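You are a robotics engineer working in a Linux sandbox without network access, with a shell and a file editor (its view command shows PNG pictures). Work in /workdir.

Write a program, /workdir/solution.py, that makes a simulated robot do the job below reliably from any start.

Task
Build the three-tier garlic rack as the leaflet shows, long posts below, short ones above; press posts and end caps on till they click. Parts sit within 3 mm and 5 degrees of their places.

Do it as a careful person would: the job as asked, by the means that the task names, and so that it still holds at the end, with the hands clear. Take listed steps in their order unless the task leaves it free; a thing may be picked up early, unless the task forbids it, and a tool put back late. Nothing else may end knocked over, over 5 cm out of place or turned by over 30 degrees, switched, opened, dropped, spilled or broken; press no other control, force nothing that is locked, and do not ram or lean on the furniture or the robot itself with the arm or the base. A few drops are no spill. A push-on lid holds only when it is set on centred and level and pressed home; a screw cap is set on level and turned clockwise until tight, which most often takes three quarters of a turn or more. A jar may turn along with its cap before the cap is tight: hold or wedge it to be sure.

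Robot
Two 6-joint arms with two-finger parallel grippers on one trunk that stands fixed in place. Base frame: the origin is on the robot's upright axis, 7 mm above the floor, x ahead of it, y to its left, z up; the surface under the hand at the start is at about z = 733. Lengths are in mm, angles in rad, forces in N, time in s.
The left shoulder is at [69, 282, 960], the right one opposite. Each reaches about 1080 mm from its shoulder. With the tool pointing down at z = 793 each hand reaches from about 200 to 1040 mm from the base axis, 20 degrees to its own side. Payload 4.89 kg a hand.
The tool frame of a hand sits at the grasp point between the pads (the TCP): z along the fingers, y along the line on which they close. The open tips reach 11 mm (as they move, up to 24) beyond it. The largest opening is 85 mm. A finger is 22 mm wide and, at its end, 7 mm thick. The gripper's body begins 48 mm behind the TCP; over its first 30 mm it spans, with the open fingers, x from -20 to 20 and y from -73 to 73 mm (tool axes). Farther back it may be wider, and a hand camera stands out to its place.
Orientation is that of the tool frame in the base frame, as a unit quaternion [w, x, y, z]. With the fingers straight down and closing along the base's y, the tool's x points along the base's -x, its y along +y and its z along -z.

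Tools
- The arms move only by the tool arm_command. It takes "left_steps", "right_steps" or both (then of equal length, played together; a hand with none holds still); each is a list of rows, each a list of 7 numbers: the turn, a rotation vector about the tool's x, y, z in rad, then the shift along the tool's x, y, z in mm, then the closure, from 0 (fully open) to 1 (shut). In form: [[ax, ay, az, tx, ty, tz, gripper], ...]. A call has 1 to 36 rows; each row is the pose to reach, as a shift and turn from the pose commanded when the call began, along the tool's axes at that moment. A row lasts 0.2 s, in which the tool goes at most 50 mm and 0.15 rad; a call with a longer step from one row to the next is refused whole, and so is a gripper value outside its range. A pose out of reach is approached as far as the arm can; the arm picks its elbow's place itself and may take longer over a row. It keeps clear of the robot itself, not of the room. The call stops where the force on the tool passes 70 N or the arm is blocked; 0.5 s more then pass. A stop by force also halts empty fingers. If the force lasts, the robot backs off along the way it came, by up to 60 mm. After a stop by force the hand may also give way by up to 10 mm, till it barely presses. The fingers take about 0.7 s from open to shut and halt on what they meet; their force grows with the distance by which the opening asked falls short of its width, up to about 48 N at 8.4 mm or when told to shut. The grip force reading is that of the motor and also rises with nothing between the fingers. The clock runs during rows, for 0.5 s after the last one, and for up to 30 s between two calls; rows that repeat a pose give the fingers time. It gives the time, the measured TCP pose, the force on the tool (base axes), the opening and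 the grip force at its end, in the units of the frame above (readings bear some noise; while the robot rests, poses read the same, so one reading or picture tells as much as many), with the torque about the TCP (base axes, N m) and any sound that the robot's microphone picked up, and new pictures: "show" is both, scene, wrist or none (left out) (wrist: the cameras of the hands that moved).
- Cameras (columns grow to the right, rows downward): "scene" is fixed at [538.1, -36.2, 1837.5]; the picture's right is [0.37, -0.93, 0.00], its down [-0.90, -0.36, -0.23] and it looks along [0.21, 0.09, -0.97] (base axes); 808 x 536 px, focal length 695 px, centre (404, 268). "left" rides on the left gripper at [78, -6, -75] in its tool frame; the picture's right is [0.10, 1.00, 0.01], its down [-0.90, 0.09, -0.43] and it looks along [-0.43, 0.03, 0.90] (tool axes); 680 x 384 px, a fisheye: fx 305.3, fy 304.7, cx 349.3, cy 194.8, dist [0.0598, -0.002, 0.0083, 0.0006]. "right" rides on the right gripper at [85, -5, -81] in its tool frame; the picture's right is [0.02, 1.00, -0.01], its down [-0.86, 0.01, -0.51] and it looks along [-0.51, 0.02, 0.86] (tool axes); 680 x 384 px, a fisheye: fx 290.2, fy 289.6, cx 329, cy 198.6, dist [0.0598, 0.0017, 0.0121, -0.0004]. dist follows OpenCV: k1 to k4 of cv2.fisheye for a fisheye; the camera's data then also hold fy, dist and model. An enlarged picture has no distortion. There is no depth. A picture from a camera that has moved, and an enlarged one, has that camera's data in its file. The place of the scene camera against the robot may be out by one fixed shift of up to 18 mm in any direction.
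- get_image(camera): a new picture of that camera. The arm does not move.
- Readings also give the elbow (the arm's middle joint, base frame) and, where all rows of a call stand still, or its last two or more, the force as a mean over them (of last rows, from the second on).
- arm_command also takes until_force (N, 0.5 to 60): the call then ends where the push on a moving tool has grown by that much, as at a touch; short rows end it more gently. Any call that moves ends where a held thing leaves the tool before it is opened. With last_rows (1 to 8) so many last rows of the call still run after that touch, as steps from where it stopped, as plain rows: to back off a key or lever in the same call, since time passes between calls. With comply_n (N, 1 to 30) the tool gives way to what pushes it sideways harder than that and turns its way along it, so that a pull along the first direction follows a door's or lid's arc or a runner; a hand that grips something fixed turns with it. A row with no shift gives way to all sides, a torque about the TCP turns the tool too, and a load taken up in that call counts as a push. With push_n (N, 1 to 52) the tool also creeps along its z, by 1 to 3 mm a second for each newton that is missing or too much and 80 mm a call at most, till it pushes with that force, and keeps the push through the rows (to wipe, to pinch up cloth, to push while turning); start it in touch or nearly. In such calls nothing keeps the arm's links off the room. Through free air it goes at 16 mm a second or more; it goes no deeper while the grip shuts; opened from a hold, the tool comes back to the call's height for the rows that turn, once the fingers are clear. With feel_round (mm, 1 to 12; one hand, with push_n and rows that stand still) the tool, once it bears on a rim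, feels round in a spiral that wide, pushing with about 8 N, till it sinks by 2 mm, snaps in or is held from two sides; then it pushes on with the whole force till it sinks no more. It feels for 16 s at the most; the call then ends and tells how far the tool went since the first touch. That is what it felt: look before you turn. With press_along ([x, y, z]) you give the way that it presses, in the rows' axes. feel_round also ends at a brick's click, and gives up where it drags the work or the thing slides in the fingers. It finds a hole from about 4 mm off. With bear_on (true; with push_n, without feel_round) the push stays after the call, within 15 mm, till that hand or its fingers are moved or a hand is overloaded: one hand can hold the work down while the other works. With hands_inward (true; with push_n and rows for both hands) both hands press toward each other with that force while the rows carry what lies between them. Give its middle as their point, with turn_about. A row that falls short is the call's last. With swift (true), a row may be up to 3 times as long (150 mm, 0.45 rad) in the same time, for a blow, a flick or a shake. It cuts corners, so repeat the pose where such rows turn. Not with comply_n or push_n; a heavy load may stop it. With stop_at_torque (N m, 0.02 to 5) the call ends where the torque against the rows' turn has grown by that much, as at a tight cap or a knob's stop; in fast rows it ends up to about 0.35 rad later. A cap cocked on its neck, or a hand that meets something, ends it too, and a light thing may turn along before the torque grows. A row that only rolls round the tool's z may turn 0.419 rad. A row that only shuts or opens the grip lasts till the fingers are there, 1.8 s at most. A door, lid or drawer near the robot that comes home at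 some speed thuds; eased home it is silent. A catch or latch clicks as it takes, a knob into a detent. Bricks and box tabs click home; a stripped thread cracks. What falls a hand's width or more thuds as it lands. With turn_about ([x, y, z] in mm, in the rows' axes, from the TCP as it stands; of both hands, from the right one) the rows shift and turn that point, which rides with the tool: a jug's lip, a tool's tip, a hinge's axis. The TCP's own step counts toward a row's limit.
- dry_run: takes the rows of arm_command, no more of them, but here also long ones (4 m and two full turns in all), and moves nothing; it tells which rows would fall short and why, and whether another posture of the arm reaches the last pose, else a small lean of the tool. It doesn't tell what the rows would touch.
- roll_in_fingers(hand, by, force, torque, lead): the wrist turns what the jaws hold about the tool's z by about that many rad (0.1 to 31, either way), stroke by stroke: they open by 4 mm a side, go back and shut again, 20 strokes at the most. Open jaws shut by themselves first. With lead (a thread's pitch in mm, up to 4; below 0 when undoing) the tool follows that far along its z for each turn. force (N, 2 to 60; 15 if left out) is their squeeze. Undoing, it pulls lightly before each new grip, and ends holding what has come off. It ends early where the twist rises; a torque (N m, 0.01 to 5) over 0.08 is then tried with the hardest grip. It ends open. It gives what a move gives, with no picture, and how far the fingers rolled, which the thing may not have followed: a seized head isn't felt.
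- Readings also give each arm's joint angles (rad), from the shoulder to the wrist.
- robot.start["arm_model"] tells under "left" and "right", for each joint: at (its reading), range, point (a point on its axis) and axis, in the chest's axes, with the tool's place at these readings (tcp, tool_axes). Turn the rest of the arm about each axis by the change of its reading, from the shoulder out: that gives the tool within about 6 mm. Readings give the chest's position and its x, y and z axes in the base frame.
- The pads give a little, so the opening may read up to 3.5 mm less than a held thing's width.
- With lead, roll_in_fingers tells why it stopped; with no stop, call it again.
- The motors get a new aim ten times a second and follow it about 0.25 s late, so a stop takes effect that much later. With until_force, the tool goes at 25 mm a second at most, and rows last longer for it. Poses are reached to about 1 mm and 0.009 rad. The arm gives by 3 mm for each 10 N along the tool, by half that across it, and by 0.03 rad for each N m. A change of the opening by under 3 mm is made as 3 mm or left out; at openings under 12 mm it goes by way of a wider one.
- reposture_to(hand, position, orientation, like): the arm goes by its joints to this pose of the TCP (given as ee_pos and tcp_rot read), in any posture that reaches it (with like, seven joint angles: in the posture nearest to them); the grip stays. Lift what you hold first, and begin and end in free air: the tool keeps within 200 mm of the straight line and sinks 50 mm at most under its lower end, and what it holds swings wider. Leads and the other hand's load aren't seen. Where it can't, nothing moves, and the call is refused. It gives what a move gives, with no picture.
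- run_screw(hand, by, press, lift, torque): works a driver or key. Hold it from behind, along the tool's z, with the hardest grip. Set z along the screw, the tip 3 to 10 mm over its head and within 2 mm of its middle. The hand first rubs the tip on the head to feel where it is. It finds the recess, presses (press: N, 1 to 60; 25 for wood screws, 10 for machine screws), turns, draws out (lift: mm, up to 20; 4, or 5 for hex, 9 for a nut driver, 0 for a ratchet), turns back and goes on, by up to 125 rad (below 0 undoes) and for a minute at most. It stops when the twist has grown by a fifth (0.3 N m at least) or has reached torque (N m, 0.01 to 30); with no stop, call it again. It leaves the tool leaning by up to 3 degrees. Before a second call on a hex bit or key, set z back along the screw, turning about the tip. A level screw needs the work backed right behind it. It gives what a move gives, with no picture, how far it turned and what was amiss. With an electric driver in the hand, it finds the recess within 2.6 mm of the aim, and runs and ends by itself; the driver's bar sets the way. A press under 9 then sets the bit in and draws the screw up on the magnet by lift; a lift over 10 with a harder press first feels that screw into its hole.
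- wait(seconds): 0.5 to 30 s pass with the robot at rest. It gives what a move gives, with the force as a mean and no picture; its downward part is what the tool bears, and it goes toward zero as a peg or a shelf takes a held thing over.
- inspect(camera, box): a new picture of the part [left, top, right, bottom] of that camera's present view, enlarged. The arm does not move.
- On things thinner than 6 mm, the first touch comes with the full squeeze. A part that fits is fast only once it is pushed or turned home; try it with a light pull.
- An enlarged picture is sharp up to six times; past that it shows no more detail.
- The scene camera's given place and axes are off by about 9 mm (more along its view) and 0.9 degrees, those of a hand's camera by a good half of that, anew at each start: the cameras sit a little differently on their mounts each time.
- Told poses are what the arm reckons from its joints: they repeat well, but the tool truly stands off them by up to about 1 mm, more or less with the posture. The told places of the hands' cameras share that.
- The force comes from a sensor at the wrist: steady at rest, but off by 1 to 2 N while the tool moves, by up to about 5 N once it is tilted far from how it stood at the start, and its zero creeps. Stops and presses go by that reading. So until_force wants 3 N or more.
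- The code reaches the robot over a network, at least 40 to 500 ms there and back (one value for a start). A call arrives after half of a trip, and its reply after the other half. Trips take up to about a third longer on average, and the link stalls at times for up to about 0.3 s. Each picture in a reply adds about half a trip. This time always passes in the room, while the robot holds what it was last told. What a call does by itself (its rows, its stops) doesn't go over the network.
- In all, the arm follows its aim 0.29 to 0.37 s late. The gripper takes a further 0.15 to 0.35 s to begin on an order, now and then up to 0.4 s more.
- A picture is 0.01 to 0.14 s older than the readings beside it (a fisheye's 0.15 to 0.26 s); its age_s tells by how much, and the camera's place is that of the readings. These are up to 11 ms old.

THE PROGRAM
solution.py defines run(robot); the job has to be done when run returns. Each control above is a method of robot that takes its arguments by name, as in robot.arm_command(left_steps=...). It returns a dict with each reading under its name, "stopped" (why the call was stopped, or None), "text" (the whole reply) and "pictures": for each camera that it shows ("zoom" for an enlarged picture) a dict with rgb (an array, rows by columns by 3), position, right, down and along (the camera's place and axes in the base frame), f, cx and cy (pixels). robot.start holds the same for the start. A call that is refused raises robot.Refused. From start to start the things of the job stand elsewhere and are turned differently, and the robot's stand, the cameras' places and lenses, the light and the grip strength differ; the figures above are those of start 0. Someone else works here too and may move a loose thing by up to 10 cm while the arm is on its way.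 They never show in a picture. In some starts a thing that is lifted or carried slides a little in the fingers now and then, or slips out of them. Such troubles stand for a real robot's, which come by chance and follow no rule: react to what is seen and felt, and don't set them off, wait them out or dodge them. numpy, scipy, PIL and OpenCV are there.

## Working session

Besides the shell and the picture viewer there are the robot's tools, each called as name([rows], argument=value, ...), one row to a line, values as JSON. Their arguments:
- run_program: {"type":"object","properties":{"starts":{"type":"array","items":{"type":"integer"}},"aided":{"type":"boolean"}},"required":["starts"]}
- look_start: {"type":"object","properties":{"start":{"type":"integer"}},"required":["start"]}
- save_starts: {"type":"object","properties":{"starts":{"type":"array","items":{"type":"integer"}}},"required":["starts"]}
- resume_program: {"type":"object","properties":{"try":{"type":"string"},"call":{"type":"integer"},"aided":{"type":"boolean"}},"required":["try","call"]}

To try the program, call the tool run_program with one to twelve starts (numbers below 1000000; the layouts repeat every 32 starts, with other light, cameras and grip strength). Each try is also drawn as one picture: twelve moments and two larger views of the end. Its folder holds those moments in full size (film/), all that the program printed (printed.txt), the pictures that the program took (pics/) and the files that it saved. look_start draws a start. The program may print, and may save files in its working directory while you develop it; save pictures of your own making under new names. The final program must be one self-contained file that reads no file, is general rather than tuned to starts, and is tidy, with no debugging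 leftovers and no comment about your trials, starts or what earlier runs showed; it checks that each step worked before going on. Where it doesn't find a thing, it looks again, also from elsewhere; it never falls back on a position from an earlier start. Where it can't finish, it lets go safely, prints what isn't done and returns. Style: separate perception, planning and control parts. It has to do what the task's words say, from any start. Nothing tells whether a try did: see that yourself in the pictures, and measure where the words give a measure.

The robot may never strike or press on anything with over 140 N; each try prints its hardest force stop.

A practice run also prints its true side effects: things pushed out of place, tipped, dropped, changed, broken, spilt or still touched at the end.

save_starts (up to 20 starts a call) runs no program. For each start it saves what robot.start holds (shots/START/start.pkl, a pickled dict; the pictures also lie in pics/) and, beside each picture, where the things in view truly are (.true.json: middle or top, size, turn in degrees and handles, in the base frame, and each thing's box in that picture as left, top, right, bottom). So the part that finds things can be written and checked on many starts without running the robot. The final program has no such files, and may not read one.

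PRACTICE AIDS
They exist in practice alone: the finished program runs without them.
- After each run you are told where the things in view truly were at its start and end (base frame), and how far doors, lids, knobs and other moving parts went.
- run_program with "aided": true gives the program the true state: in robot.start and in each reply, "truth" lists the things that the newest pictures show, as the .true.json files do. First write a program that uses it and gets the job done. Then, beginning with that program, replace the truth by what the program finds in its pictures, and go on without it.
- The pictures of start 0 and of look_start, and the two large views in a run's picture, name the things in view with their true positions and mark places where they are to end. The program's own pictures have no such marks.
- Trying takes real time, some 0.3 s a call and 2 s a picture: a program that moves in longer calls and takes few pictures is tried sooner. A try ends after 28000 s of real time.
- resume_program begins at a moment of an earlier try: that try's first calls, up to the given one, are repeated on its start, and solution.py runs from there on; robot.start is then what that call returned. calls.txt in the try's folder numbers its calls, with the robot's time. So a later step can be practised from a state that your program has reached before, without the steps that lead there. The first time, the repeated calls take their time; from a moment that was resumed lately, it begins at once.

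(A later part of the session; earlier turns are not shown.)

```bash
cd /workdir && cat src/e_plan.py
```

```text
# ======================================================================================
# Planning: reach, clearance, grasps and routes
# ======================================================================================

PAD_HALF, TIP_OPEN = 11.0, 11.0
TIP_GAP = 3.0  # left between the fingertips and whatever a part rests on
HEADROOM = 115.0  # a travelling hand stays this far above the table, and so above any loose thing
SIGHTING_HEIGHT = 32.0
END_ON = -0.72  # held at this angle, a part shows the hand's camera only its end
PARK = np.array([480.0, 520.0, 1080.0])
DOWNWARD = np.diag([-1.0, 1.0, -1.0])


class Kinematics:
    """An arm with its elbow up, as the robot's own model describes it."""

    def __init__(self, model, chest, camera):
        points, axes = np.array(model["point"]) + chest, np.array(model["axis"])
        self.base, self.camera = points[0], camera
        self.upper, self.fore = np.linalg.norm(np.cross(points[[3, 4]] - points[[1, 3]], axes[1]), axis=1)
        self.offset = (points[5] - points[0]) @ axes[1]
        self.neck = abs((points[6] - points[5]) @ axes[5])
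        self.hand = (model["tcp"] + chest - points[5]) @ model["tool_axes"][2]

    def _wrist(self, position, pointing):
        """The wrist's middle, the pitch axis, the neck's direction and the forearm's end."""
        wrist = position - self.hand * pointing
        x, y, _ = np.moveaxis(wrist - self.base, -1, 0)
        pan = np.arctan2(y, x) - np.arcsin(self.offset / np.maximum(np.hypot(x, y), 200))
        pitch = np.stack([-np.sin(pan), np.cos(pan), 0 * pan], -1)
        neck = unit(np.cross(pointing, pitch))
        return wrist, pitch, neck, wrist - self.neck * neck - self.offset * pitch

    def slack(self, position, pointing):
        """How much farther the arm could stretch."""
        return self.upper + self.fore - np.linalg.norm(self._wrist(position, pointing)[3] - self.base, axis=-1)

    def roll(self, pose):
        neck = self._wrist(pose[..., :3, 3], pose[..., :3, 2])[2]
        return np.arctan2(np.sum(neck * pose[..., :3, 1], -1), -np.sum(neck * pose[..., :3, 0], -1))

    def strain(self, pose):
        """Zero for easy poses, about one at the limits of the arm and infinite beyond them."""
        position, pointing = pose[..., :3, 3], pose[..., :3, 2]
        sideways = np.abs(np.sum(self._wrist(position, pointing)[1] * pointing, -1))
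        slack = self.slack(position, pointing)
        shares = np.clip([(25 - slack) / 21, (slack - 450) / 80, (np.abs(self.roll(pose)) - 2.6) / 0.42,
                          (sideways - 0.6) / 0.28], 0, None)
        return np.where(shares.max(0) > 1, np.inf, np.sum(shares ** 2, axis=0))

    def between(self, start, goal, shares, bulge=(0, 0, 0)):
        """Poses on a bowed line along which the last joint turns evenly, and so stays in its range."""
        shares = shares[:, None]
        mixed = start + shares[..., None] * (goal - start)
        position, pointing = mixed[:, :3, 3] + 4 * shares * (1 - shares) * bulge, unit(mixed[:, :3, 2])
        roll = self.roll(start) + shares * (self.roll(goal) - self.roll(start))
        neck = self._wrist(position, pointing)[2]
        x = -neck * np.cos(roll) - np.cross(pointing, neck) * np.sin(roll)
        return pose_of(position, np.stack([x, np.cross(pointing, x), pointing], -1))

    def hand_balls(self, opening):
        """Centres (in the tool frame) and radii of balls that fill the gripper and its camera."""
        half, drop = opening / 2, finger_drop(opening)
        finger = [(x, half + 3.75, z + drop, 4.2) for x in (-7.5, 0, 7.5) for z in (7.5, -2, -12)]
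        finger += [(x, half + 9, z + drop, 7.5) for x in (-5, 5) for z in (-12, -22)]
        finger += [(x, half + y, -36 + drop, 13.5) for x in (-7, 7) for y in (12, 22)]
        finger += [(0, 42 + half / 4, z, 23) for z in (-58, -85)]
        balls = np.array([*finger, *(np.array(finger) * [1, -1, 1, 1]), (*self.camera[:3, 3], 27), (60, 0, -112, 24),
                          (-52, 0, -115, 30), *((0, 0, z, 46) for z in (-100, -135, -175, -215, -255))])
        return balls[:, :3], balls[:, 3]

    def balls(self, pose, centres, radii):
        """Balls given in the tool frame, joined by those of wrist and forearm, in the base frame."""
        wrist, pitch, neck, end = self._wrist(pose[..., :3, 3], pose[..., :3, 2])
        span = np.linalg.norm(end - self.base, axis=-1, keepdims=True)
        way, along = (end - self.base) / span, (span ** 2 + self.upper ** 2 - self.fore ** 2) / (2 * span)
        elbow = self.base + along * way + np.sqrt(np.maximum(self.upper ** 2 - along ** 2, 0)) * np.cross(way, pitch)
        links = [wrist - length * neck for length in (50, 115)]
        links += [end + share * self.offset * pitch for share in (-0.15, 0.25, 0.6)]
        links += [end + share * (elbow - end) for share in np.arange(1, 9) / 8]
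        return np.concatenate([placed(pose, centres), np.stack(links, -2)], -2), np.append(radii, [54.0] * len(links))


def clearance(centres, radii, obstacles, most=30.0):
    """Least gap between each set of balls (..., balls, 3) and the obstacles."""
    points, radii = centres.reshape(-1, 3), np.broadcast_to(radii, centres.shape[:-1]).ravel()
    gaps = np.full(len(points), float(most))
    for obstacle in obstacles:
        near = np.sum((points - obstacle.middle) ** 2, axis=1) < (obstacle.reach + radii + most) ** 2
        if near.any():
            gaps[near] = np.minimum(gaps[near], obstacle.distance(points[near]) - radii[near])
    return gaps.reshape(centres.shape[:-1]).min(-1)


def solids(things, ground):
    """The things as obstacles. What overhangs is filled in down to the table, so it's always safe to rise."""
    filled = list(things)
    for thing in things:
        depth = (thing.position[2] - ground) / thing.scale
        if thing.kind == "basket" and depth > 20:
            box = [-PITCH_X / 2, -PITCH_Y / 2, -depth], [PITCH_X / 2, PITCH_Y / 2, 0]
            filled.append(Thing("filling", thing.position, thing.axes, thing.scale, shape=Shape(boxes=[box])))
    return filled


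def lean_cost(lean):
    """What a leaning grasp costs; one is as much as carrying a thing once more."""
    return np.abs(lean / np.radians(45)) ** 3 + 0.05 * np.abs(lean)


@dataclass
class Grasp:
    pose: np.ndarray  # of the tool, in the thing's frame
    width: float
    opening: float
    cost: float


def pinch(point, pointing, closing, depth, width, spare, cost, aside=0.0):
    """The grasp that has a point of a thing between the pads, this deep from their tips."""
    axes = np.column_stack([np.cross(closing, pointing), closing, pointing])
    position = point - axes @ [aside, 0, TIP_OPEN + finger_drop(width) - depth]
    return Grasp(pose_of(position, axes), width, min(width + spare, 85.0), cost)


def basket_grasps(basket):
    """Pinches of a wall, with the hand leaning along it."""
    grasps = []
    for out, half, play, cost in (([0, 1, 0], PITCH_Y / 2, 35, 0.0), ([1, 0, 0], PITCH_X / 2, 18, 0.15)):
        out, along = np.array(out), np.cross(out, UP)
        for lean in np.radians(np.arange(-50, 51, 10)):
            height = FLOOR_TOP + 5 + 17 * np.cos(lean) + PAD_HALF * abs(np.sin(lean))
            grasps += [pinch(basket.scale * (half * out + shift * along) + height * UP,
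                             np.sin(lean) * along - np.cos(lean) * UP, flip * out, 17, 2 * WALL_HALF * basket.scale,
                             22, cost + abs(shift) / 150 + lean_cost(lean))
                       for shift in (-play, 0, play) for flip in (-1, 1)]
    return grasps


def part_grasps(part):
    """Pinches across a post or cap, at various angles to its axis; a short one that lies also by its ends."""
    length, lying = part.scale * part.shape.high[2], abs(part.axis[2]) < 0.9
    angles = range(0, 51, 10) if part.upright else range(40, 141, 10) if lying else (130, 140)
    grasps = []
    for angle in np.radians(sorted({sign * angle for angle in angles for sign in (-1, 1)})):
        across, along = abs(np.sin(angle)), abs(np.cos(angle))
        if part.upright:
            depth, cost = 7.0 if part.kind == "cap" else 19.5, lean_cost(angle)
        else:
            depth, cost = (part.radius - TIP_GAP - PAD_HALF * along) / across, 0.3 * along
        height = max(TIP_GAP + depth * along + PAD_HALF * across, part.body_height - (20 if lying else 14))
        cost += 0.4 * np.exp(-(np.sin(angle - END_ON) / 0.25) ** 2)
        grasps.append(pinch((height if part.axis[2] > -0.9 else length - height) * UP,
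                            [np.sin(angle), 0, -np.cos(angle)], [0, 1, 0], depth, 2 * part.radius, 16, cost))
    if lying and part.kind == "short post":
        grasps += [pinch(length / 2 * UP, turn([skew, 0, 0]) @ yawed(lean)[:, 0], flip * turn([skew, 0, 0]) @ UP,
                         4.5, length, 20, 2 + abs(skew), 6.5 * flip * np.sign(-lean))
                   for lean in np.radians([-50, -25, 0, 25, 50]) for skew in (-0.2, 0, 0.2) for flip in (-1, 1)]
    return grasps


def grasps_of(thing):
    return basket_grasps(thing) if thing.kind == "basket" else part_grasps(thing)


def hover_pose(pose, ground):
    """The pose over a grasp from which the hand sees the thing and is clear of it."""
    return shifted(pose, np.maximum(55, ground + HEADROOM + 15 - pose[..., 2, 3:]) * UP)


def pressing_pose(part, pose):
    """With the tool turned as in the pose: where its shut fingertips touch a cap's top or a post's shoulder."""
    width, top = (0.0, CAP_HEIGHT * part.scale) if part.kind == "cap" else (2 * PEG_RADIUS, part.body_height)
    lean = -pose[2, 0]
    edge = [PAD_HALF * np.clip(lean / 0.1, -1, 1), 0, TIP_OPEN + finger_drop(width) - 6 * lean ** 12]
    return pose_of(part.position + top * UP - pose[:3, :3] @ edge, pose[:3, :3])


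def grasp_options(arm, thing, grasps, obstacles, ground, failed=()):
    """For each grasp, the best tool pose among those that the thing's symmetry allows, and its cost."""
    spins = np.linspace(0, 2 * np.pi, 2 if thing.kind == "basket" else 24, endpoint=False)
    poses = thing.pose @ pose_of([0, 0, 0], yawed(spins)) @ np.array([grasp.pose for grasp in grasps])[:, None]
    lift = max(40, ground + HEADROOM + 10 - thing.position[2])
    costs = np.maximum(arm.strain(poses), arm.strain(shifted(poses, lift * UP))) + 0.02 * np.abs(arm.roll(poses))
    costs += 3 * np.clip(poses[..., 2, 2] + 0.6, 0, None)
    for pose in failed:
        costs += 0.8 * (np.linalg.norm((poses - pose) * [2, 2, 2, 0.03], axis=(-2, -1)) < 1.5)
    reached = np.isfinite(costs)
    if obstacles and reached.any():
        hands = {opening: arm.hand_balls(opening) for opening in {grasp.opening for grasp in grasps}}
        own = np.array([hands[grasp.opening][0] for grasp in grasps])[np.nonzero(reached)[0]]
        centres, radii = arm.balls(poses[reached], own, hands[grasps[0].opening][1])
        gaps = clearance(centres, radii, obstacles, 14)
        free = (gaps > 1) & (clearance(centres, radii, [thing], 2) > 1)
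        free &= np.all(centres[..., 2] - 1.2 * radii > ground + 0.5, axis=-1)
        costs[reached] += np.where(free, (1 - gaps / 14) ** 2, np.inf)
    best = np.arange(len(grasps)), costs.argmin(1)
    return poses[best], costs[best]


def find_route(arm, start, goal, body, obstacles, ground):
    """Three legs (from, to, bulge): straight up, across in the clear and straight down. None if there are none."""
    def clear(poses, margin):
        centres, radii = arm.balls(poses, *body)
        high = np.all(centres[..., 2] - radii > ground + HEADROOM - 16 + margin, axis=-1)
        return high & (clearance(centres, radii, obstacles, margin + 1) > margin)

    def landings(end, margin):
        column = shifted(end, np.outer(np.arange(0, 400, 8), UP))
        column = column[:1 + np.cumprod(np.isfinite(arm.strain(column[1:]))).sum()]
        return column[clear(column, margin)]

    inward = unit((arm.base - (start[:3, 3] + goal[:3, 3]) / 2) * [1, 1, 0])
    aside = unit(np.cross(goal[:3, 3] - start[:3, 3], UP))
    bulges = [length * way + rise * UP for way in (inward, aside, -aside) for length in (0, 60, 130, 220)
              for rise in (0, 25, 70) if length or way is inward]
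    for margin in (16, 7, 2):
        ends, choices = [landings(end, margin) for end in (start, goal)], {}
        for level in np.arange(ground, ground + 700, 32) if all(map(len, ends)) else ():
            up, down = (column[np.argmin(np.abs(column[:, 2, 3] - level))] for column in ends)
            span = np.linalg.norm(up[:3, 3] - down[:3, 3])
            for index, bulge in enumerate(bulges):
                choices[up[2, 3] + down[2, 3] + np.hypot(span, 2.5 * np.linalg.norm(bulge)), index] = up, down, bulge
        for _, (up, down, bulge) in sorted(choices.items(), key=lambda choice: choice[0]):
            poses = arm.between(up, down, np.linspace(0, 1, 42)[1:-1], bulge)
            if np.isfinite(arm.strain(poses)).all() and clear(poses[2::5], margin).all() and clear(poses, margin).all():
                return [(start, up, 0 * UP), (up, down, bulge), (down, goal, 0 * UP)]
    return None


def park_pose(arm):
    return pose_of(PARK * [1, np.sign(arm.base[1]), 1], DOWNWARD)


def viewing_pose(arm, eye, aim, heading, obstacles, ground):
    """A tool pose whose camera, facing the heading, looks at the aim from as near to the eye as the arm gets."""
    inward = unit((arm.base - eye) * [1, 1, 0])
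    shifts = np.array([pull * inward + rise * UP for pull in range(0, 400, 15) for rise in range(0, 250, 30)])
    along = unit(aim - eye - shifts)
    right = unit(np.cross(yawed(heading)[:, 0], along))
    poses = pose_of(eye + shifts, np.stack([right, np.cross(along, right), along], -1)) @ np.linalg.inv(arm.camera)
    centres, radii = arm.balls(poses, *arm.hand_balls(85))
    good = (arm.strain(poses) < 0.6) & (clearance(centres, radii, obstacles) > 25)
    good &= np.all(centres[..., 2] - radii > ground + HEADROOM + 20, axis=-1)
    return poses[good][np.argmin(np.linalg.norm(shifts[good], axis=1))] if good.any() else None


def sighting_pose(arm, place, goal, body, watched, obstacles):
    """A tool pose a little above the place, and aside if need be, that shows the watched things past the held one."""
    ring = yawed(np.radians(np.arange(0, 360, 30)))[:, :, 0]
    shifts = SIGHTING_HEIGHT * UP + np.vstack([0 * UP, 45 * ring, 90 * ring, 135 * ring, 180 * ring])
    poses = shifted(place, shifts)
    if not watched or goal.kind != "basket":
        return poses[0]
    good = np.isfinite(arm.strain(poses)) & (clearance(*arm.balls(poses, *body), obstacles) > 10)
    scores = np.full(len(poses), -np.inf)
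    for i in np.flatnonzero(good):
        camera = poses[i] @ arm.camera
        blockers = [Thing(goal.kind, goal.position + shifts[i], goal.axes, goal.scale),
                    Thing("fingers", poses[i][:3, 3], poses[i][:3, :3], shape=finger_shape(4, 1))]
        shares = []
        for thing in watched:
            points = thing.to_world(thing.shape.edges(thing.to_own(camera[:3, 3]))[0])
            local = placed(np.linalg.inv(camera), points)
            seen = np.all(np.abs(local[:, :2]) < [0.95, 0.7] * local[:, 2:], axis=1)
            shares.append(np.mean(seen & np.all([b.first_hit(camera[:3, 3], points) > 1 for b in blockers], axis=0)))
        scores[i] = shares[0] + np.mean(shares[1:]) - np.linalg.norm(shifts[i]) / 700 - 0.3 * arm.strain(poses[i])
    return poses[np.argmax(scores)]


# ======================================================================================
# Planning: where to build and what to carry next
# ======================================================================================

DETOUR = 1.6  # cost of setting a thing down on the way
SITE_GAP = 25.0  # kept free round the place of the bottom basket


@dataclass
class Carry:
    """One hand takes a thing and puts it where the goal is."""
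    side: str
    thing: Thing
    goal: Thing
    grasp: Grasp
    pick: np.ndarray
    place: np.ndarray
    cost: float


def cost_of(carry):
    return carry.cost if carry else np.inf


class Planner:
    def __init__(self, arms, world):
        self.arms, self.world = arms, world
        self.failed = []  # tool poses that didn't work, and are avoided from then on
        self._options = {}

    def _carry(self, thing, goal, standing):
        """The best way to carry a thing to a goal among the standing things, or None."""
        grasps, best = grasps_of(thing), None
        others = tuple(other for other in standing if other is not thing)
        for side, arm in self.arms.items():
            ends = []
            for end in (thing, goal):
                key = side, end, round(thing.axis[2]), others
                if key not in self._options:
                    obstacles = solids(others, self.world.ground)
                    self._options[key] = grasp_options(arm, end, grasps, obstacles, self.world.ground, self.failed)
                if not np.isfinite(self._options[key][1]).any():
                    break
                ends.append(self._options[key])
            else:
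                (picks, pick_costs), (places, place_costs) = ends
                costs = pick_costs + place_costs + [grasp.cost for grasp in grasps]
                i = np.argmin(costs)
                if costs[i] < cost_of(best):
                    best = Carry(side, thing, goal, grasps[i], picks[i], places[i], costs[i])
        return best

    def _reach_costs(self, things):
        """For each thing and arm, the cost of the least lean with which the arm gets over the thing."""
        points = np.array([thing.to_world(thing.shape.high * UP) + 25 * UP for thing in things])
        points[:, 2] = np.maximum(points[:, 2], self.world.ground + HEADROOM + 60)
        leans, costs = np.radians(np.arange(0, 51, 5))[:, None, None], []
        for arm in self.arms.values():
            pointing = np.sin(leans) * unit((points - arm.base) * [1, 1, 0]) - np.cos(leans) * UP
            costs.append(np.where(arm.slack(points, pointing) > 18, lean_cost(leans[..., 0]), 20.0).min(0))
        return np.transpose(costs)

    def _in_the_way(self, site):
        return [thing for thing in self.world.loose
                if thing.name != site.name and clearance(*thing.balls(), [site]) < SITE_GAP]

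    def choose_site(self):
        """The rack, laid out where the bottom basket stands unless a place in easier reach is worth the moving."""
        world = self.world
        baskets = [world.basket(colour) for colour in world.order]
        picks = {kind: self._reach_costs([thing for thing in world.loose if thing.kind == kind]) for kind in PARTS}

        def rough_cost(rack):
            total = 0.0
            for step in rack.steps[1::2]:
                seats = self._reach_costs(step)
                costs = np.minimum(np.maximum(picks[step[0].kind][:, None], seats).min(2), seats.min(1) + DETOUR)
                total += costs[linear_sum_assignment(costs)].sum()
            return total

        racks = [(0.0, Rack(baskets[0], world.order))]
        for spot in level_grid([[600, -200], [1000, 201]], world.ground, 25).reshape(-1, 3):
            for yaw in np.radians(np.arange(0, 180, 30)):
                site = Thing("basket", spot, yawed(yaw), world.scale, world.order[0])
                if world.inset(site.balls()[0]).min() > 15 and clearance(
                        *site.balls(), solids([*baskets[1:], world.leaflet], world.ground), 60) > 50:
                    racks.append((DETOUR + len(self._in_the_way(site)), Rack(site, world.order)))
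        best, least = racks[0][1], np.inf
        for cost, rack in sorted(((cost + rough_cost(rack), rack) for cost, rack in racks), key=lambda pair: pair[0]):
            if cost >= least:
                break
            for basket in baskets[rack is racks[0][1]:]:
                standing = [*rack.built_before(basket), *baskets[1:], world.leaflet]
                cost += min(cost_of(self._carry(basket, rack.step_of(basket)[0], standing)), 20.0)
            if cost < least:
                best, least = rack, cost
        return best

    def _later(self, thing):
        """What will stand on the table when it is this thing's turn."""
        built = self.world.rack.built_before(thing)
        used = {place.name for place in built} - {thing.name}
        return [*built, *(other for other in self.world.loose if other.name not in used), self.world.leaflet]

    def _free_places(self, thing, postures):
        """Places on the table for a thing in the given postures: roomy, handy ones first, and well spread."""
        world = self.world
        others = solids([other for other in [*world.things, world.rack.base] if other is not thing], world.ground)
        spots = level_grid(WORK_AREA, 0, 15).reshape(-1, 3)
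        spots, places = spots[world.inset(spots) > 5], []
        for posture in postures:
            centres, radii = posture.balls()
            gaps = clearance(centres + spots[:, None], radii, others, 55)
            good = (gaps > SITE_GAP + 5) & (world.inset(centres + spots[:, None]).min(1) > 5)
            copies = [Thing(thing.kind, posture.position + spot, posture.axes, thing.scale, thing.colour)
                      for spot in spots[good]]
            if copies:
                reach = np.sort(self._reach_costs(copies), axis=1)
                costs = reach[:, 0] + 0.2 * np.minimum(reach[:, 1], 1.5) - gaps[good] / 60
                costs += np.linalg.norm((spots[good] - thing.middle)[:, :2], axis=1) / 1500
                places += [(cost, posture, copy) for cost, copy in zip(costs, copies)]
        chosen = []
        for _, posture, place in sorted(places, key=lambda entry: entry[0]):
            if all(posture is not other or np.linalg.norm(place.position - near.position) > 40 for other, near in chosen):
                chosen.append((posture, place))
                if len(chosen) == 24:
                    break
        return [place for _, place in chosen]

    def _set_aside(self, thing, seats):
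        """A carry to a free place from which the thing can go to one of the seats, or at least be stood up."""
        world = self.world
        later = [other for other in self._later(thing) if other is not thing]
        yaws = np.radians(np.arange(0, 180, 30)) if thing.kind == "basket" else [0.0]
        standing = [Thing(thing.kind, world.ground * UP, yawed(yaw), thing.scale) for yaw in yaws]
        choices = []
        for rank, place in enumerate(self._free_places(thing, standing)):
            carry = self._carry(thing, place, world.things)
            if carry:
                onward = min(cost_of(self._carry(place, seat, later)) for seat in seats)
                choices.append((carry.cost + 0.02 * rank + (onward if thing.upright else min(onward, 10)), carry))
        if not choices and not thing.upright and thing.kind != "basket":
            lying = [lying_part(thing.kind, [0, 0], heading, world.ground, thing.scale)
                     for heading in np.radians([135, 180, 225])]
            for rank, place in enumerate(self._free_places(thing, lying)):
                carry = self._carry(thing, place, world.things)
                stood = Thing(thing.kind, [*place.middle[:2], world.ground], scale=thing.scale)
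                others = [other for other in world.things if other is not thing]
                choices.append((cost_of(carry) + 0.02 * rank + cost_of(self._carry(place, stood, others)), carry))
        cost, carry = min(choices, key=lambda choice: choice[0], default=(np.inf, None))
        return (carry, cost) if np.isfinite(cost) else (None, np.inf)

    def _boxed_in(self):
        """The parts that no hand could take once the rack has grown beside them."""
        return [thing for thing in self.world.loose
                if thing.kind in PARTS and not self._carry(thing, thing, self._later(thing))]

    def next_carry(self, last_side):
        """What to do next, or None if no way is found."""
        world, self._options = self.world, {}
        seats = world.rack.open_places()
        hindrances = [] if world.rack.built else self._in_the_way(world.rack.base)
        for thing in hindrances or (self._boxed_in() if world.rack.built else []):
            carry = self._set_aside(thing, world.rack.step_of(thing))[0]
            if carry:
                return carry
        things = [thing for thing in world.loose if thing.name == seats[0].name]
        if hindrances or not things:
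            return None
        carries = [[self._carry(thing, seat, world.things) for seat in seats] for thing in things]
        for carry in sum(carries, []):
            if carry and carry.thing.gap_to(carry.goal) < 4 * SEATED:
                return carry
        costs = np.array([[cost_of(carry) for carry in row] for row in carries])
        pairs = list(zip(*linear_sum_assignment(np.minimum(costs, 4.0))))
        hardness = self._reach_costs(seats).min(1)
        pairs.sort(key=lambda pair: (costs[pair] > 2.5, -hardness[pair[1]]
                                     - 0.1 * (getattr(carries[pair[0]][pair[1]], "side", None) == last_side)))
        for row, column in pairs:
            direct = carries[row][column]
            detour, cost = self._set_aside(things[row], [seats[column]]) if cost_of(direct) > 2.5 else (None, np.inf)
            if direct or detour:
                return detour if cost + 1 < cost_of(direct) else direct
        return None
```

```bash
cd /workdir && cat src/f_control.py src/g_job.py
```

```text
# ======================================================================================
# Control: one arm
# ======================================================================================

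FULL_OPENING = 85.0
ROW_SHIFT, ROW_TURN = 47.0, 0.14
TOUCH = 6.0
STIFFNESS = 1.4  # N for each mm that the arm is told to go on against something, at the least


class Setback(Exception):
    """A step didn't go as planned; the table has to be looked at again."""


class Arm:
    """Moves one arm, and keeps track of its pose, of what it holds and of the clicks that it makes."""

    def __init__(self, robot, side, corrections):
        self.robot, self.side, self.corrections = robot, side, corrections
        self.clicks = 0
        self._note(robot.start)
        self.opening = self._held_width = self.width
        self.held = self.hold = None
        self.lens = robot.start["pictures"][side]
        camera = pose_of(self.lens["position"], np.column_stack([self.lens[k] for k in ("right", "down", "along")]))
        self.kinematics = Kinematics(robot.start["arm_model"][side], np.array(robot.start["chest position"]),
                                     np.linalg.inv(self.pose) @ camera)

    def _note(self, reply):
        w, x, y, z = reply[f"{self.side}_tcp_rot"]
        self.pose = pose_of(reply[f"{self.side}_ee_pos"], Rotation.from_quat([x, y, z, w]).as_matrix())
        self.width = reply[f"{self.side}_grip_width"]
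        self.clicks += any(sound in str(reply.get("heard")) for sound in ("snap", "click"))

    def _send(self, poses, openings=None, **options):
        """Runs through the poses, one a row; returns why it was stopped, if it was."""
        openings = [self.opening] * len(poses) if openings is None else openings
        origin, rows, stopped = self.pose, [], None
        for count, (pose, self.opening) in enumerate(zip(poses, openings), 1):
            step = np.linalg.inv(origin) @ pose
            rows.append([*turn_vector(step[:3, :3]), *step[:3, 3], np.clip(1 - self.opening / FULL_OPENING, 0, 1)])
            if count == len(poses) or len(rows) == 36 or np.linalg.norm(rows[-1][:3]) > 2.7:
                try:
                    reply = self.robot.arm_command(**{f"{self.side}_steps": np.array(rows).tolist()}, **options)
                except self.robot.Refused as refusal:
                    raise Setback(f"a move was refused ({refusal})") from refusal
                self._note(reply)
                origin, rows, stopped = pose, [], reply["stopped"]
                if stopped:
                    break
        if self.held:
            self.held.pose = self.pose @ self.hold
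            if self.width < max(0.6 * self._held_width, self._held_width - 15):
                thing, self.held = self.held, None
                raise Setback(f"the {thing.name} slipped out of the fingers")
        return stopped

    def _leg(self, start, goal, bulge=(0, 0, 0)):
        """Poses that ease out of the start and into the goal, no farther apart than a row allows."""
        for count in range(1, 200):
            poses = self.kinematics.between(start, goal, (1 - np.cos(np.linspace(0, np.pi, count + 1))) / 2, bulge)
            steps = np.linalg.inv(poses[:-1]) @ poses[1:]
            sizes = np.maximum(np.linalg.norm(steps[:, :3, 3], axis=1) / ROW_SHIFT,
                               np.linalg.norm(turn_vector(steps[:, :3, :3]), axis=1) / ROW_TURN)
            if sizes.max() < 1 and sizes[-1] < 0.3:
                break
        return list(poses[1:])

    def _arrive(self, poses, openings=None):
        stopped = self._send(poses, openings)
        if stopped or np.linalg.norm(self.pose[:3, 3] - poses[-1][:3, 3]) > 5:
            raise Setback(f"the {self.side} hand didn't get there ({stopped or 'out of reach'})")

    def body(self):
        """Balls, in the tool frame, of the hand and what it holds."""
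        centres, radii = self.kinematics.hand_balls(self.width)
        if self.held:
            more, sizes = self.held.balls()
            return np.vstack([centres, placed(np.linalg.inv(self.pose), more)]), np.append(radii, sizes)
        return centres, radii

    def as_obstacle(self):
        return Balls(*self.kinematics.balls(self.pose, *self.body()))

    def above(self, pose):
        """How much higher than in this pose the tool is."""
        return self.pose[2, 3] - pose[2, 3]

    def travel(self, goal, obstacles, ground, opening=None):
        """Goes up, across and down to the goal; the fingers take the new opening once they are up."""
        route = find_route(self.kinematics, self.pose, goal, self.body(), obstacles, ground)
        if route is None:
            raise Setback(f"there is no clear way for the {self.side} hand")
        up, across, down = (self._leg(*leg) for leg in route)
        rest = across + down + [goal] * 2
        self._arrive(up + rest, [self.opening] * len(up) + [opening or self.opening] * len(rest))

    def go(self, *goals):
        """Short, straight moves."""
        legs = [self._leg(start, goal) for start, goal in zip((self.pose, *goals), goals)]
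        self._arrive(sum(legs, []) + [goals[-1]])

    def feel_to(self, goal, force=TOUCH):
        """Moves slowly toward the goal till it is there or has pushed with the force; returns whether it pushed."""
        count = int(np.clip(np.linalg.norm(goal[:3, 3] - self.pose[:3, 3]) / 4.5, 1, 34)) + 1
        poses = self.kinematics.between(self.pose, goal, np.arange(1, count + 1) / count)
        return bool(self._send([*poses, goal], until_force=force))

    def feel_round(self):
        """Circles what it holds on top of a peg till it sinks onto it, and eases off."""
        self._send([self.pose] * 3, push_n=2 * TOUCH, feel_round=4, press_along=(-UP @ self.pose[:3, :3]).tolist())
        self._send([shifted(self.pose, TOUCH / STIFFNESS * UP)])

    def press(self, force):
        """Presses straight down and eases off again."""
        goal = shifted(self.pose, -(4 + force / STIFFNESS) * UP)
        if not self.feel_to(goal, force):
            self._send([shifted(self.pose, self.above(goal) * UP)])

    def set_fingers(self, opening):
        self.held = None
        self._send([self.pose] * 2, [opening] * 2)

    def take(self, thing, grasp, pose):
        """Shuts the fingers at about the grasp's pose; returns whether they hold something as wide as the thing."""
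        self.set_fingers(0.0)
        if not max(grasp.width - 3.5, 0.6 * grasp.width) < self.width < grasp.width + 3.5:
            self.set_fingers(grasp.opening)
            return False
        miss = np.linalg.inv(self.pose) @ pose
        between_pads = pose_of(miss[:3, 3] * [1, 0, 1], turn(turn_vector(miss[:3, :3]) * [0, 1, 0]))
        thing.pose = self.pose @ between_pads @ np.linalg.inv(grasp.pose)
        self.held, self._held_width = thing, self.width
        self.note_hold()
        return True

    def note_hold(self):
        self.hold = np.linalg.inv(self.pose) @ self.held.pose

    def look(self, points):
        """An enlarged view, by the hand's camera, that takes in the points."""
        local = placed(np.linalg.inv(self.pose @ self.kinematics.camera), points)
        angle = angle_between(local, UP)[:, None]
        angle = angle * (1 + self.lens["dist"][0] * angle ** 2)
        pixels = [self.lens["cx"], self.lens["cy"]] + self.lens["f"] * angle * unit(local[:, :2])
        rows, columns = self.lens["rgb"].shape[:2]
        low, high = np.array([0.15 * columns, 0]), np.array([0.85 * columns, rows])
        box = [*np.clip(pixels.min(0) - 10, low, high - 60), *np.clip(pixels.max(0) + 10, low + 60, high)]
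        picture = self.robot.inspect(camera=self.side, box=[int(edge) for edge in box])["pictures"]["zoom"]
        fingers = Thing("fingers", self.pose[:3, 3], self.pose[:3, :3], shape=finger_shape(round(self.width), 1))
        return View(self.side, picture, self.corrections[self.side], [fingers])


# ======================================================================================
# Control: the job
# ======================================================================================

GRIP_PRESSES, FINGERTIP_PRESSES = (28.0, 42.0), (40.0, 52.0, 60.0)
PATIENCE = 8  # setbacks in a row, with nothing built in between, before the job is given up
MOST_CARRIES = 45

# Camera place, aim (both from the middle of the things, y toward the arm's own side) and heading in degrees.
SURVEYS = ((((-160, 130, 440), (-100, 130, 25), 0), ((-175, 100, 245), (0, 0, 25), -30),
            ((15, 0, 325), (0, 0, 25), -165)),
           (((-60, 330, 420), (0, 200, 0), -100), ((-20, 60, 480), (130, 100, 0), -150)),
           (((-330, 200, 330), (-150, 60, 0), -30), ((-250, 300, 450), (100, 300, 100), 0)))


class Job:
    """Builds the rack one carry at a time; after any setback it surveys the table anew and goes on from there."""

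    def __init__(self, robot):
        self.robot = robot
        self.corrections = {camera: np.zeros(6) for camera in ("scene", *SIDES)}
        self.arms = {side: Arm(robot, side, self.corrections) for side in SIDES}
        self.world = self.planner = self.carry = None
        self.unclicked = []

    @property
    def ground(self):
        return self.world.ground if self.world else TABLE_GUESS + 20

    def obstacles(self, arm):
        things = solids(self.world.things, self.ground) if self.world else []
        return things + [other.as_obstacle() for other in self.arms.values() if other is not arm]

    def has_room(self, arm, pose):
        hand = arm.kinematics.balls(pose, *arm.kinematics.hand_balls(arm.width))
        return np.isfinite(arm.kinematics.strain(pose)) and clearance(*hand, self.obstacles(arm)) > -1

    def travel(self, arm, goal, opening=None):
        arm.travel(goal, self.obstacles(arm), self.ground, opening)

    def park(self, but=None):
        for arm in self.arms.values():
            goal = park_pose(arm.kinematics)
            if arm is not but and not np.allclose(arm.pose, goal, atol=10):
                self.travel(arm, goal)

    # ---- Surveys

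    def scene_view(self):
        self.park()
        rows, columns = self.robot.start["pictures"]["scene"]["rgb"].shape[:2]
        picture = self.robot.inspect(camera="scene", box=[0, 0, columns, rows])["pictures"]["zoom"]
        return View("scene", picture, self.corrections["scene"], [arm.as_obstacle() for arm in self.arms.values()])

    def hand_views(self, middle, stations):
        views = []
        for arm in self.arms.values():
            self.park(but=arm)
            mirror = np.array([1, np.sign(arm.kinematics.base[1]), 1])
            for eye, aim, heading in stations:
                pose = viewing_pose(arm.kinematics, middle + eye * mirror, middle + aim * mirror,
                                    np.radians(heading) * mirror[1], self.obstacles(arm), self.ground)
                if pose is not None:
                    with suppress(Setback):
                        self.travel(arm, pose, FULL_OPENING)
                        views.append(arm.look(placed(pose @ arm.kinematics.camera, np.c_[225 * CORNERS, [300] * 4])))
        return views

    def first_survey(self):
        """Finds the things, reads the leaflet and calibrates the cameras; looks from more places if it has to."""
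        views = [self.scene_view()]
        baskets = [basket.position for basket in first_baskets(views[0], TABLE_GUESS).values()]
        middle = min(baskets, key=lambda place: abs(place[1]), default=np.array([*WORK_AREA.mean(0), TABLE_GUESS]))
        for stations in SURVEYS:
            views += self.hand_views(middle, stations)
            self.world = first_world(views, self.corrections)
            if self.world and not missing(self.world):
                self.planner = Planner({side: arm.kinematics for side, arm in self.arms.items()}, self.world)
                return
        raise Setback(f"not found: {', '.join(missing(self.world)) if self.world else 'a basket or the leaflet'}")

    def survey(self):
        """Finds out where everything is now; looks from more places if something is missing."""
        views = [self.scene_view()]
        for stations in SURVEYS:
            views += self.hand_views(self.world.rack.base.position, stations)
            take_stock(self.world, views)
            if not missing(self.world):
                return

    # ---- The steps of a carry

    def pick(self, arm, carry):
        """Looks at the thing from just above, feels down round it and takes it."""
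        world, thing = self.world, carry.thing
        self.travel(arm, hover_pose(carry.pick, self.ground), carry.grasp.opening)
        expected = thing.copy()
        view = arm.look(thing.surroundings(50))
        if not refit(thing, [view], world, 0.4) or thing.gap_to(expected) > 8:
            raise Setback(f"the {thing.name} isn't where it was")
        for other in world.loose:
            if other is not thing and is_gone(other, view, world.things):
                raise Setback(f"the {other.name} isn't where it was")
        goal = expected.move_onto(thing) @ carry.pick
        if thing.gap_to(expected) > 2:
            arm.go(shifted(goal, arm.above(goal) * UP))
        if arm.feel_to(goal):
            if arm.above(goal) > 3:
                raise Setback(f"the fingers met something on the way to the {thing.name}")
            arm.go(shifted(arm.pose, 2 * UP))
        if not arm.take(thing, carry.grasp, goal):
            raise Setback(f"the fingers didn't close on the {thing.name}")
        world.loose.remove(thing)

    def aim(self, arm, goal, place):
        """Looks at the held thing and at the rack; returns the tool pose at which the thing lies on the goal."""
        world, held = self.world, arm.held
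        watched = world.rack.top() if world.rack.built and goal in world.rack.places else []
        self.travel(arm, sighting_pose(arm.kinematics, place, goal, arm.body(), watched, self.obstacles(arm)))
        sight_held(held, arm.pose, arm.look(held.surroundings(6)))
        arm.note_hold()
        if watched:
            wanted = [goal.surroundings(65)] if goal.kind in PARTS else [member.surroundings(5) for member in watched]
            tilt = sight_rack(world, [arm.look(np.vstack(wanted))], [held])
            if tilt is None:
                raise Setback("the rack isn't where it was")
            goal = goal.copy(pose_of(goal.copy(tilt).position - goal.position, np.eye(3)))
        place = held.move_onto(goal) @ arm.pose
        if not self.has_room(arm, place):
            raise Setback(f"the {held.name} has to be taken anew")
        return place

    def set_down(self, arm, carry):
        """Lowers the held thing onto its goal; the height at which it touches tells whether it got there."""
        place, clicks = carry.place, arm.clicks
        for attempt in range(3):
            place = self.aim(arm, carry.goal, place)
            arm.go(shifted(place, max(arm.above(place), 2 * PEG_HEIGHT) * UP), shifted(place, (PEG_HEIGHT + 5) * UP))
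            arm.feel_to(shifted(place, -10 * UP))
            if attempt and carry.goal in self.world.rack.places and SEATED < arm.above(place) < PEG_HEIGHT + 3:
                arm.feel_round()
            if arm.clicks > clicks or abs(arm.above(place)) < SEATED:
                return
        raise Setback(f"the {carry.thing.name} doesn't go onto its place")

    def press_home(self, arm, carry, clicks):
        """Presses a post or cap till it clicks: in the grip and, if that slips or isn't enough, with the fingertips."""
        part, touch = arm.held.copy(), arm.pose
        arm.held = None
        self.world.loose.append(part)
        try:
            for force in GRIP_PRESSES:
                if arm.clicks == clicks and arm.above(touch) > -2.5:
                    arm.press(force)
            if arm.clicks == clicks:
                arm.set_fingers(carry.grasp.opening)
                over = shifted(pressing_pose(part, touch), 3 * UP)
                arm.go(shifted(arm.pose, -arm.above(over) * UP), over)
                arm.set_fingers(0.0)
                for force in FINGERTIP_PRESSES:
                    if arm.clicks == clicks:
                        arm.press(force)
        finally:
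            arm.set_fingers(carry.grasp.opening)
        self.world.loose.remove(part)
        self.world.rack.built.append(carry.goal)
        if arm.clicks == clicks:
            self.unclicked.append(carry.goal)

    def release(self, arm, carry):
        """Lets go of a thing that needs no pressing, and looks whether it stays."""
        thing = carry.goal.copy()
        arm.set_fingers(carry.grasp.opening)
        self.world.loose.append(thing)
        arm.go(hover_pose(arm.pose, self.ground))
        if not refit(thing, [arm.look(thing.surroundings(30))], self.world) or thing.gap_to(carry.goal) > SEATED:
            raise Setback(f"the {thing.name} doesn't sit where it was put")

    def carry_out(self, carry):
        arm, failed, self.carry = self.arms[carry.side], self.planner.failed, carry
        self.park(but=arm)
        failed.append(carry.pick)
        self.pick(arm, carry)
        failed[-1], clicks = carry.place, arm.clicks
        if carry.thing.kind == "basket" or arm.held.gap_to(carry.goal) > SEATED:
            self.set_down(arm, carry)
        if carry.thing.kind in PARTS and carry.goal in self.world.rack.places:
            self.press_home(arm, carry, clicks)
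        else:
            self.release(arm, carry)
        failed.pop()

    def put_back(self):
        """Sets down what a hand still holds: where it came from or, if there's no way there, straight below."""
        carry = self.carry
        arm = carry and self.arms[carry.side]
        if arm and arm.held:
            with suppress(Setback):
                place = carry.pick @ np.linalg.inv(arm.hold @ carry.grasp.pose)
                self.travel(arm, shifted(place if self.has_room(arm, place) else carry.pick, 30 * UP))
        if arm and arm.held:
            centres, radii = arm.held.balls()
            arm.feel_to(shifted(arm.pose, (self.ground - 15 - (centres[:, 2] - radii).min()) * UP))
            arm.set_fingers(carry.grasp.opening)

    # ---- The whole

    def count_in_basket(self):
        """Counts the basket whose turn it is as built in if it sits in its place."""
        rack = self.world.rack
        for seat in rack.open_places():
            basket = self.world.basket(seat.colour) if seat.kind == "basket" else None
            if basket and basket.gap_to(seat) <= SEATED:
                self.world.loose.remove(basket)
                rack.built.append(seat)

    def build(self):
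        world = self.world
        if not missing(world) and (not world.rack or len(world.rack.built) < 2):
            world.loose += world.rack.built if world.rack else []
            world.rack = self.planner.choose_site()
        for _ in range(MOST_CARRIES):
            self.count_in_basket()
            if not world.rack.open_places():
                return
            carry = self.planner.next_carry(self.carry and self.carry.side)
            if carry is None:
                break
            self.carry_out(carry)
        raise Setback("no way is found to go on")

    def undone(self):
        rack = self.world and self.world.rack
        if not rack:
            return ["the whole rack"]
        return [*(f"a {place.name} isn't on" for place in rack.places if place not in rack.built),
                *(f"a {place.name} didn't click" for place in self.unclicked)]

    def run(self):
        setbacks, before = 0, None
        while setbacks < PATIENCE:
            try:
                self.put_back()
                if self.planner:
                    self.survey()
                else:
                    self.first_survey()
                self.build()
                break
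            except Setback as setback:
                print(f"Looking again: {setback}.")
                setbacks, before = setbacks + 1 if self.undone() == before else 1, self.undone()
        for last_step in (self.put_back, self.park):
            with suppress(Setback):
                last_step()
        print(f"Not done: {'; '.join(self.undone())}." if self.undone() else "The rack is built.")


def run(robot):
    Job(robot).run()
```

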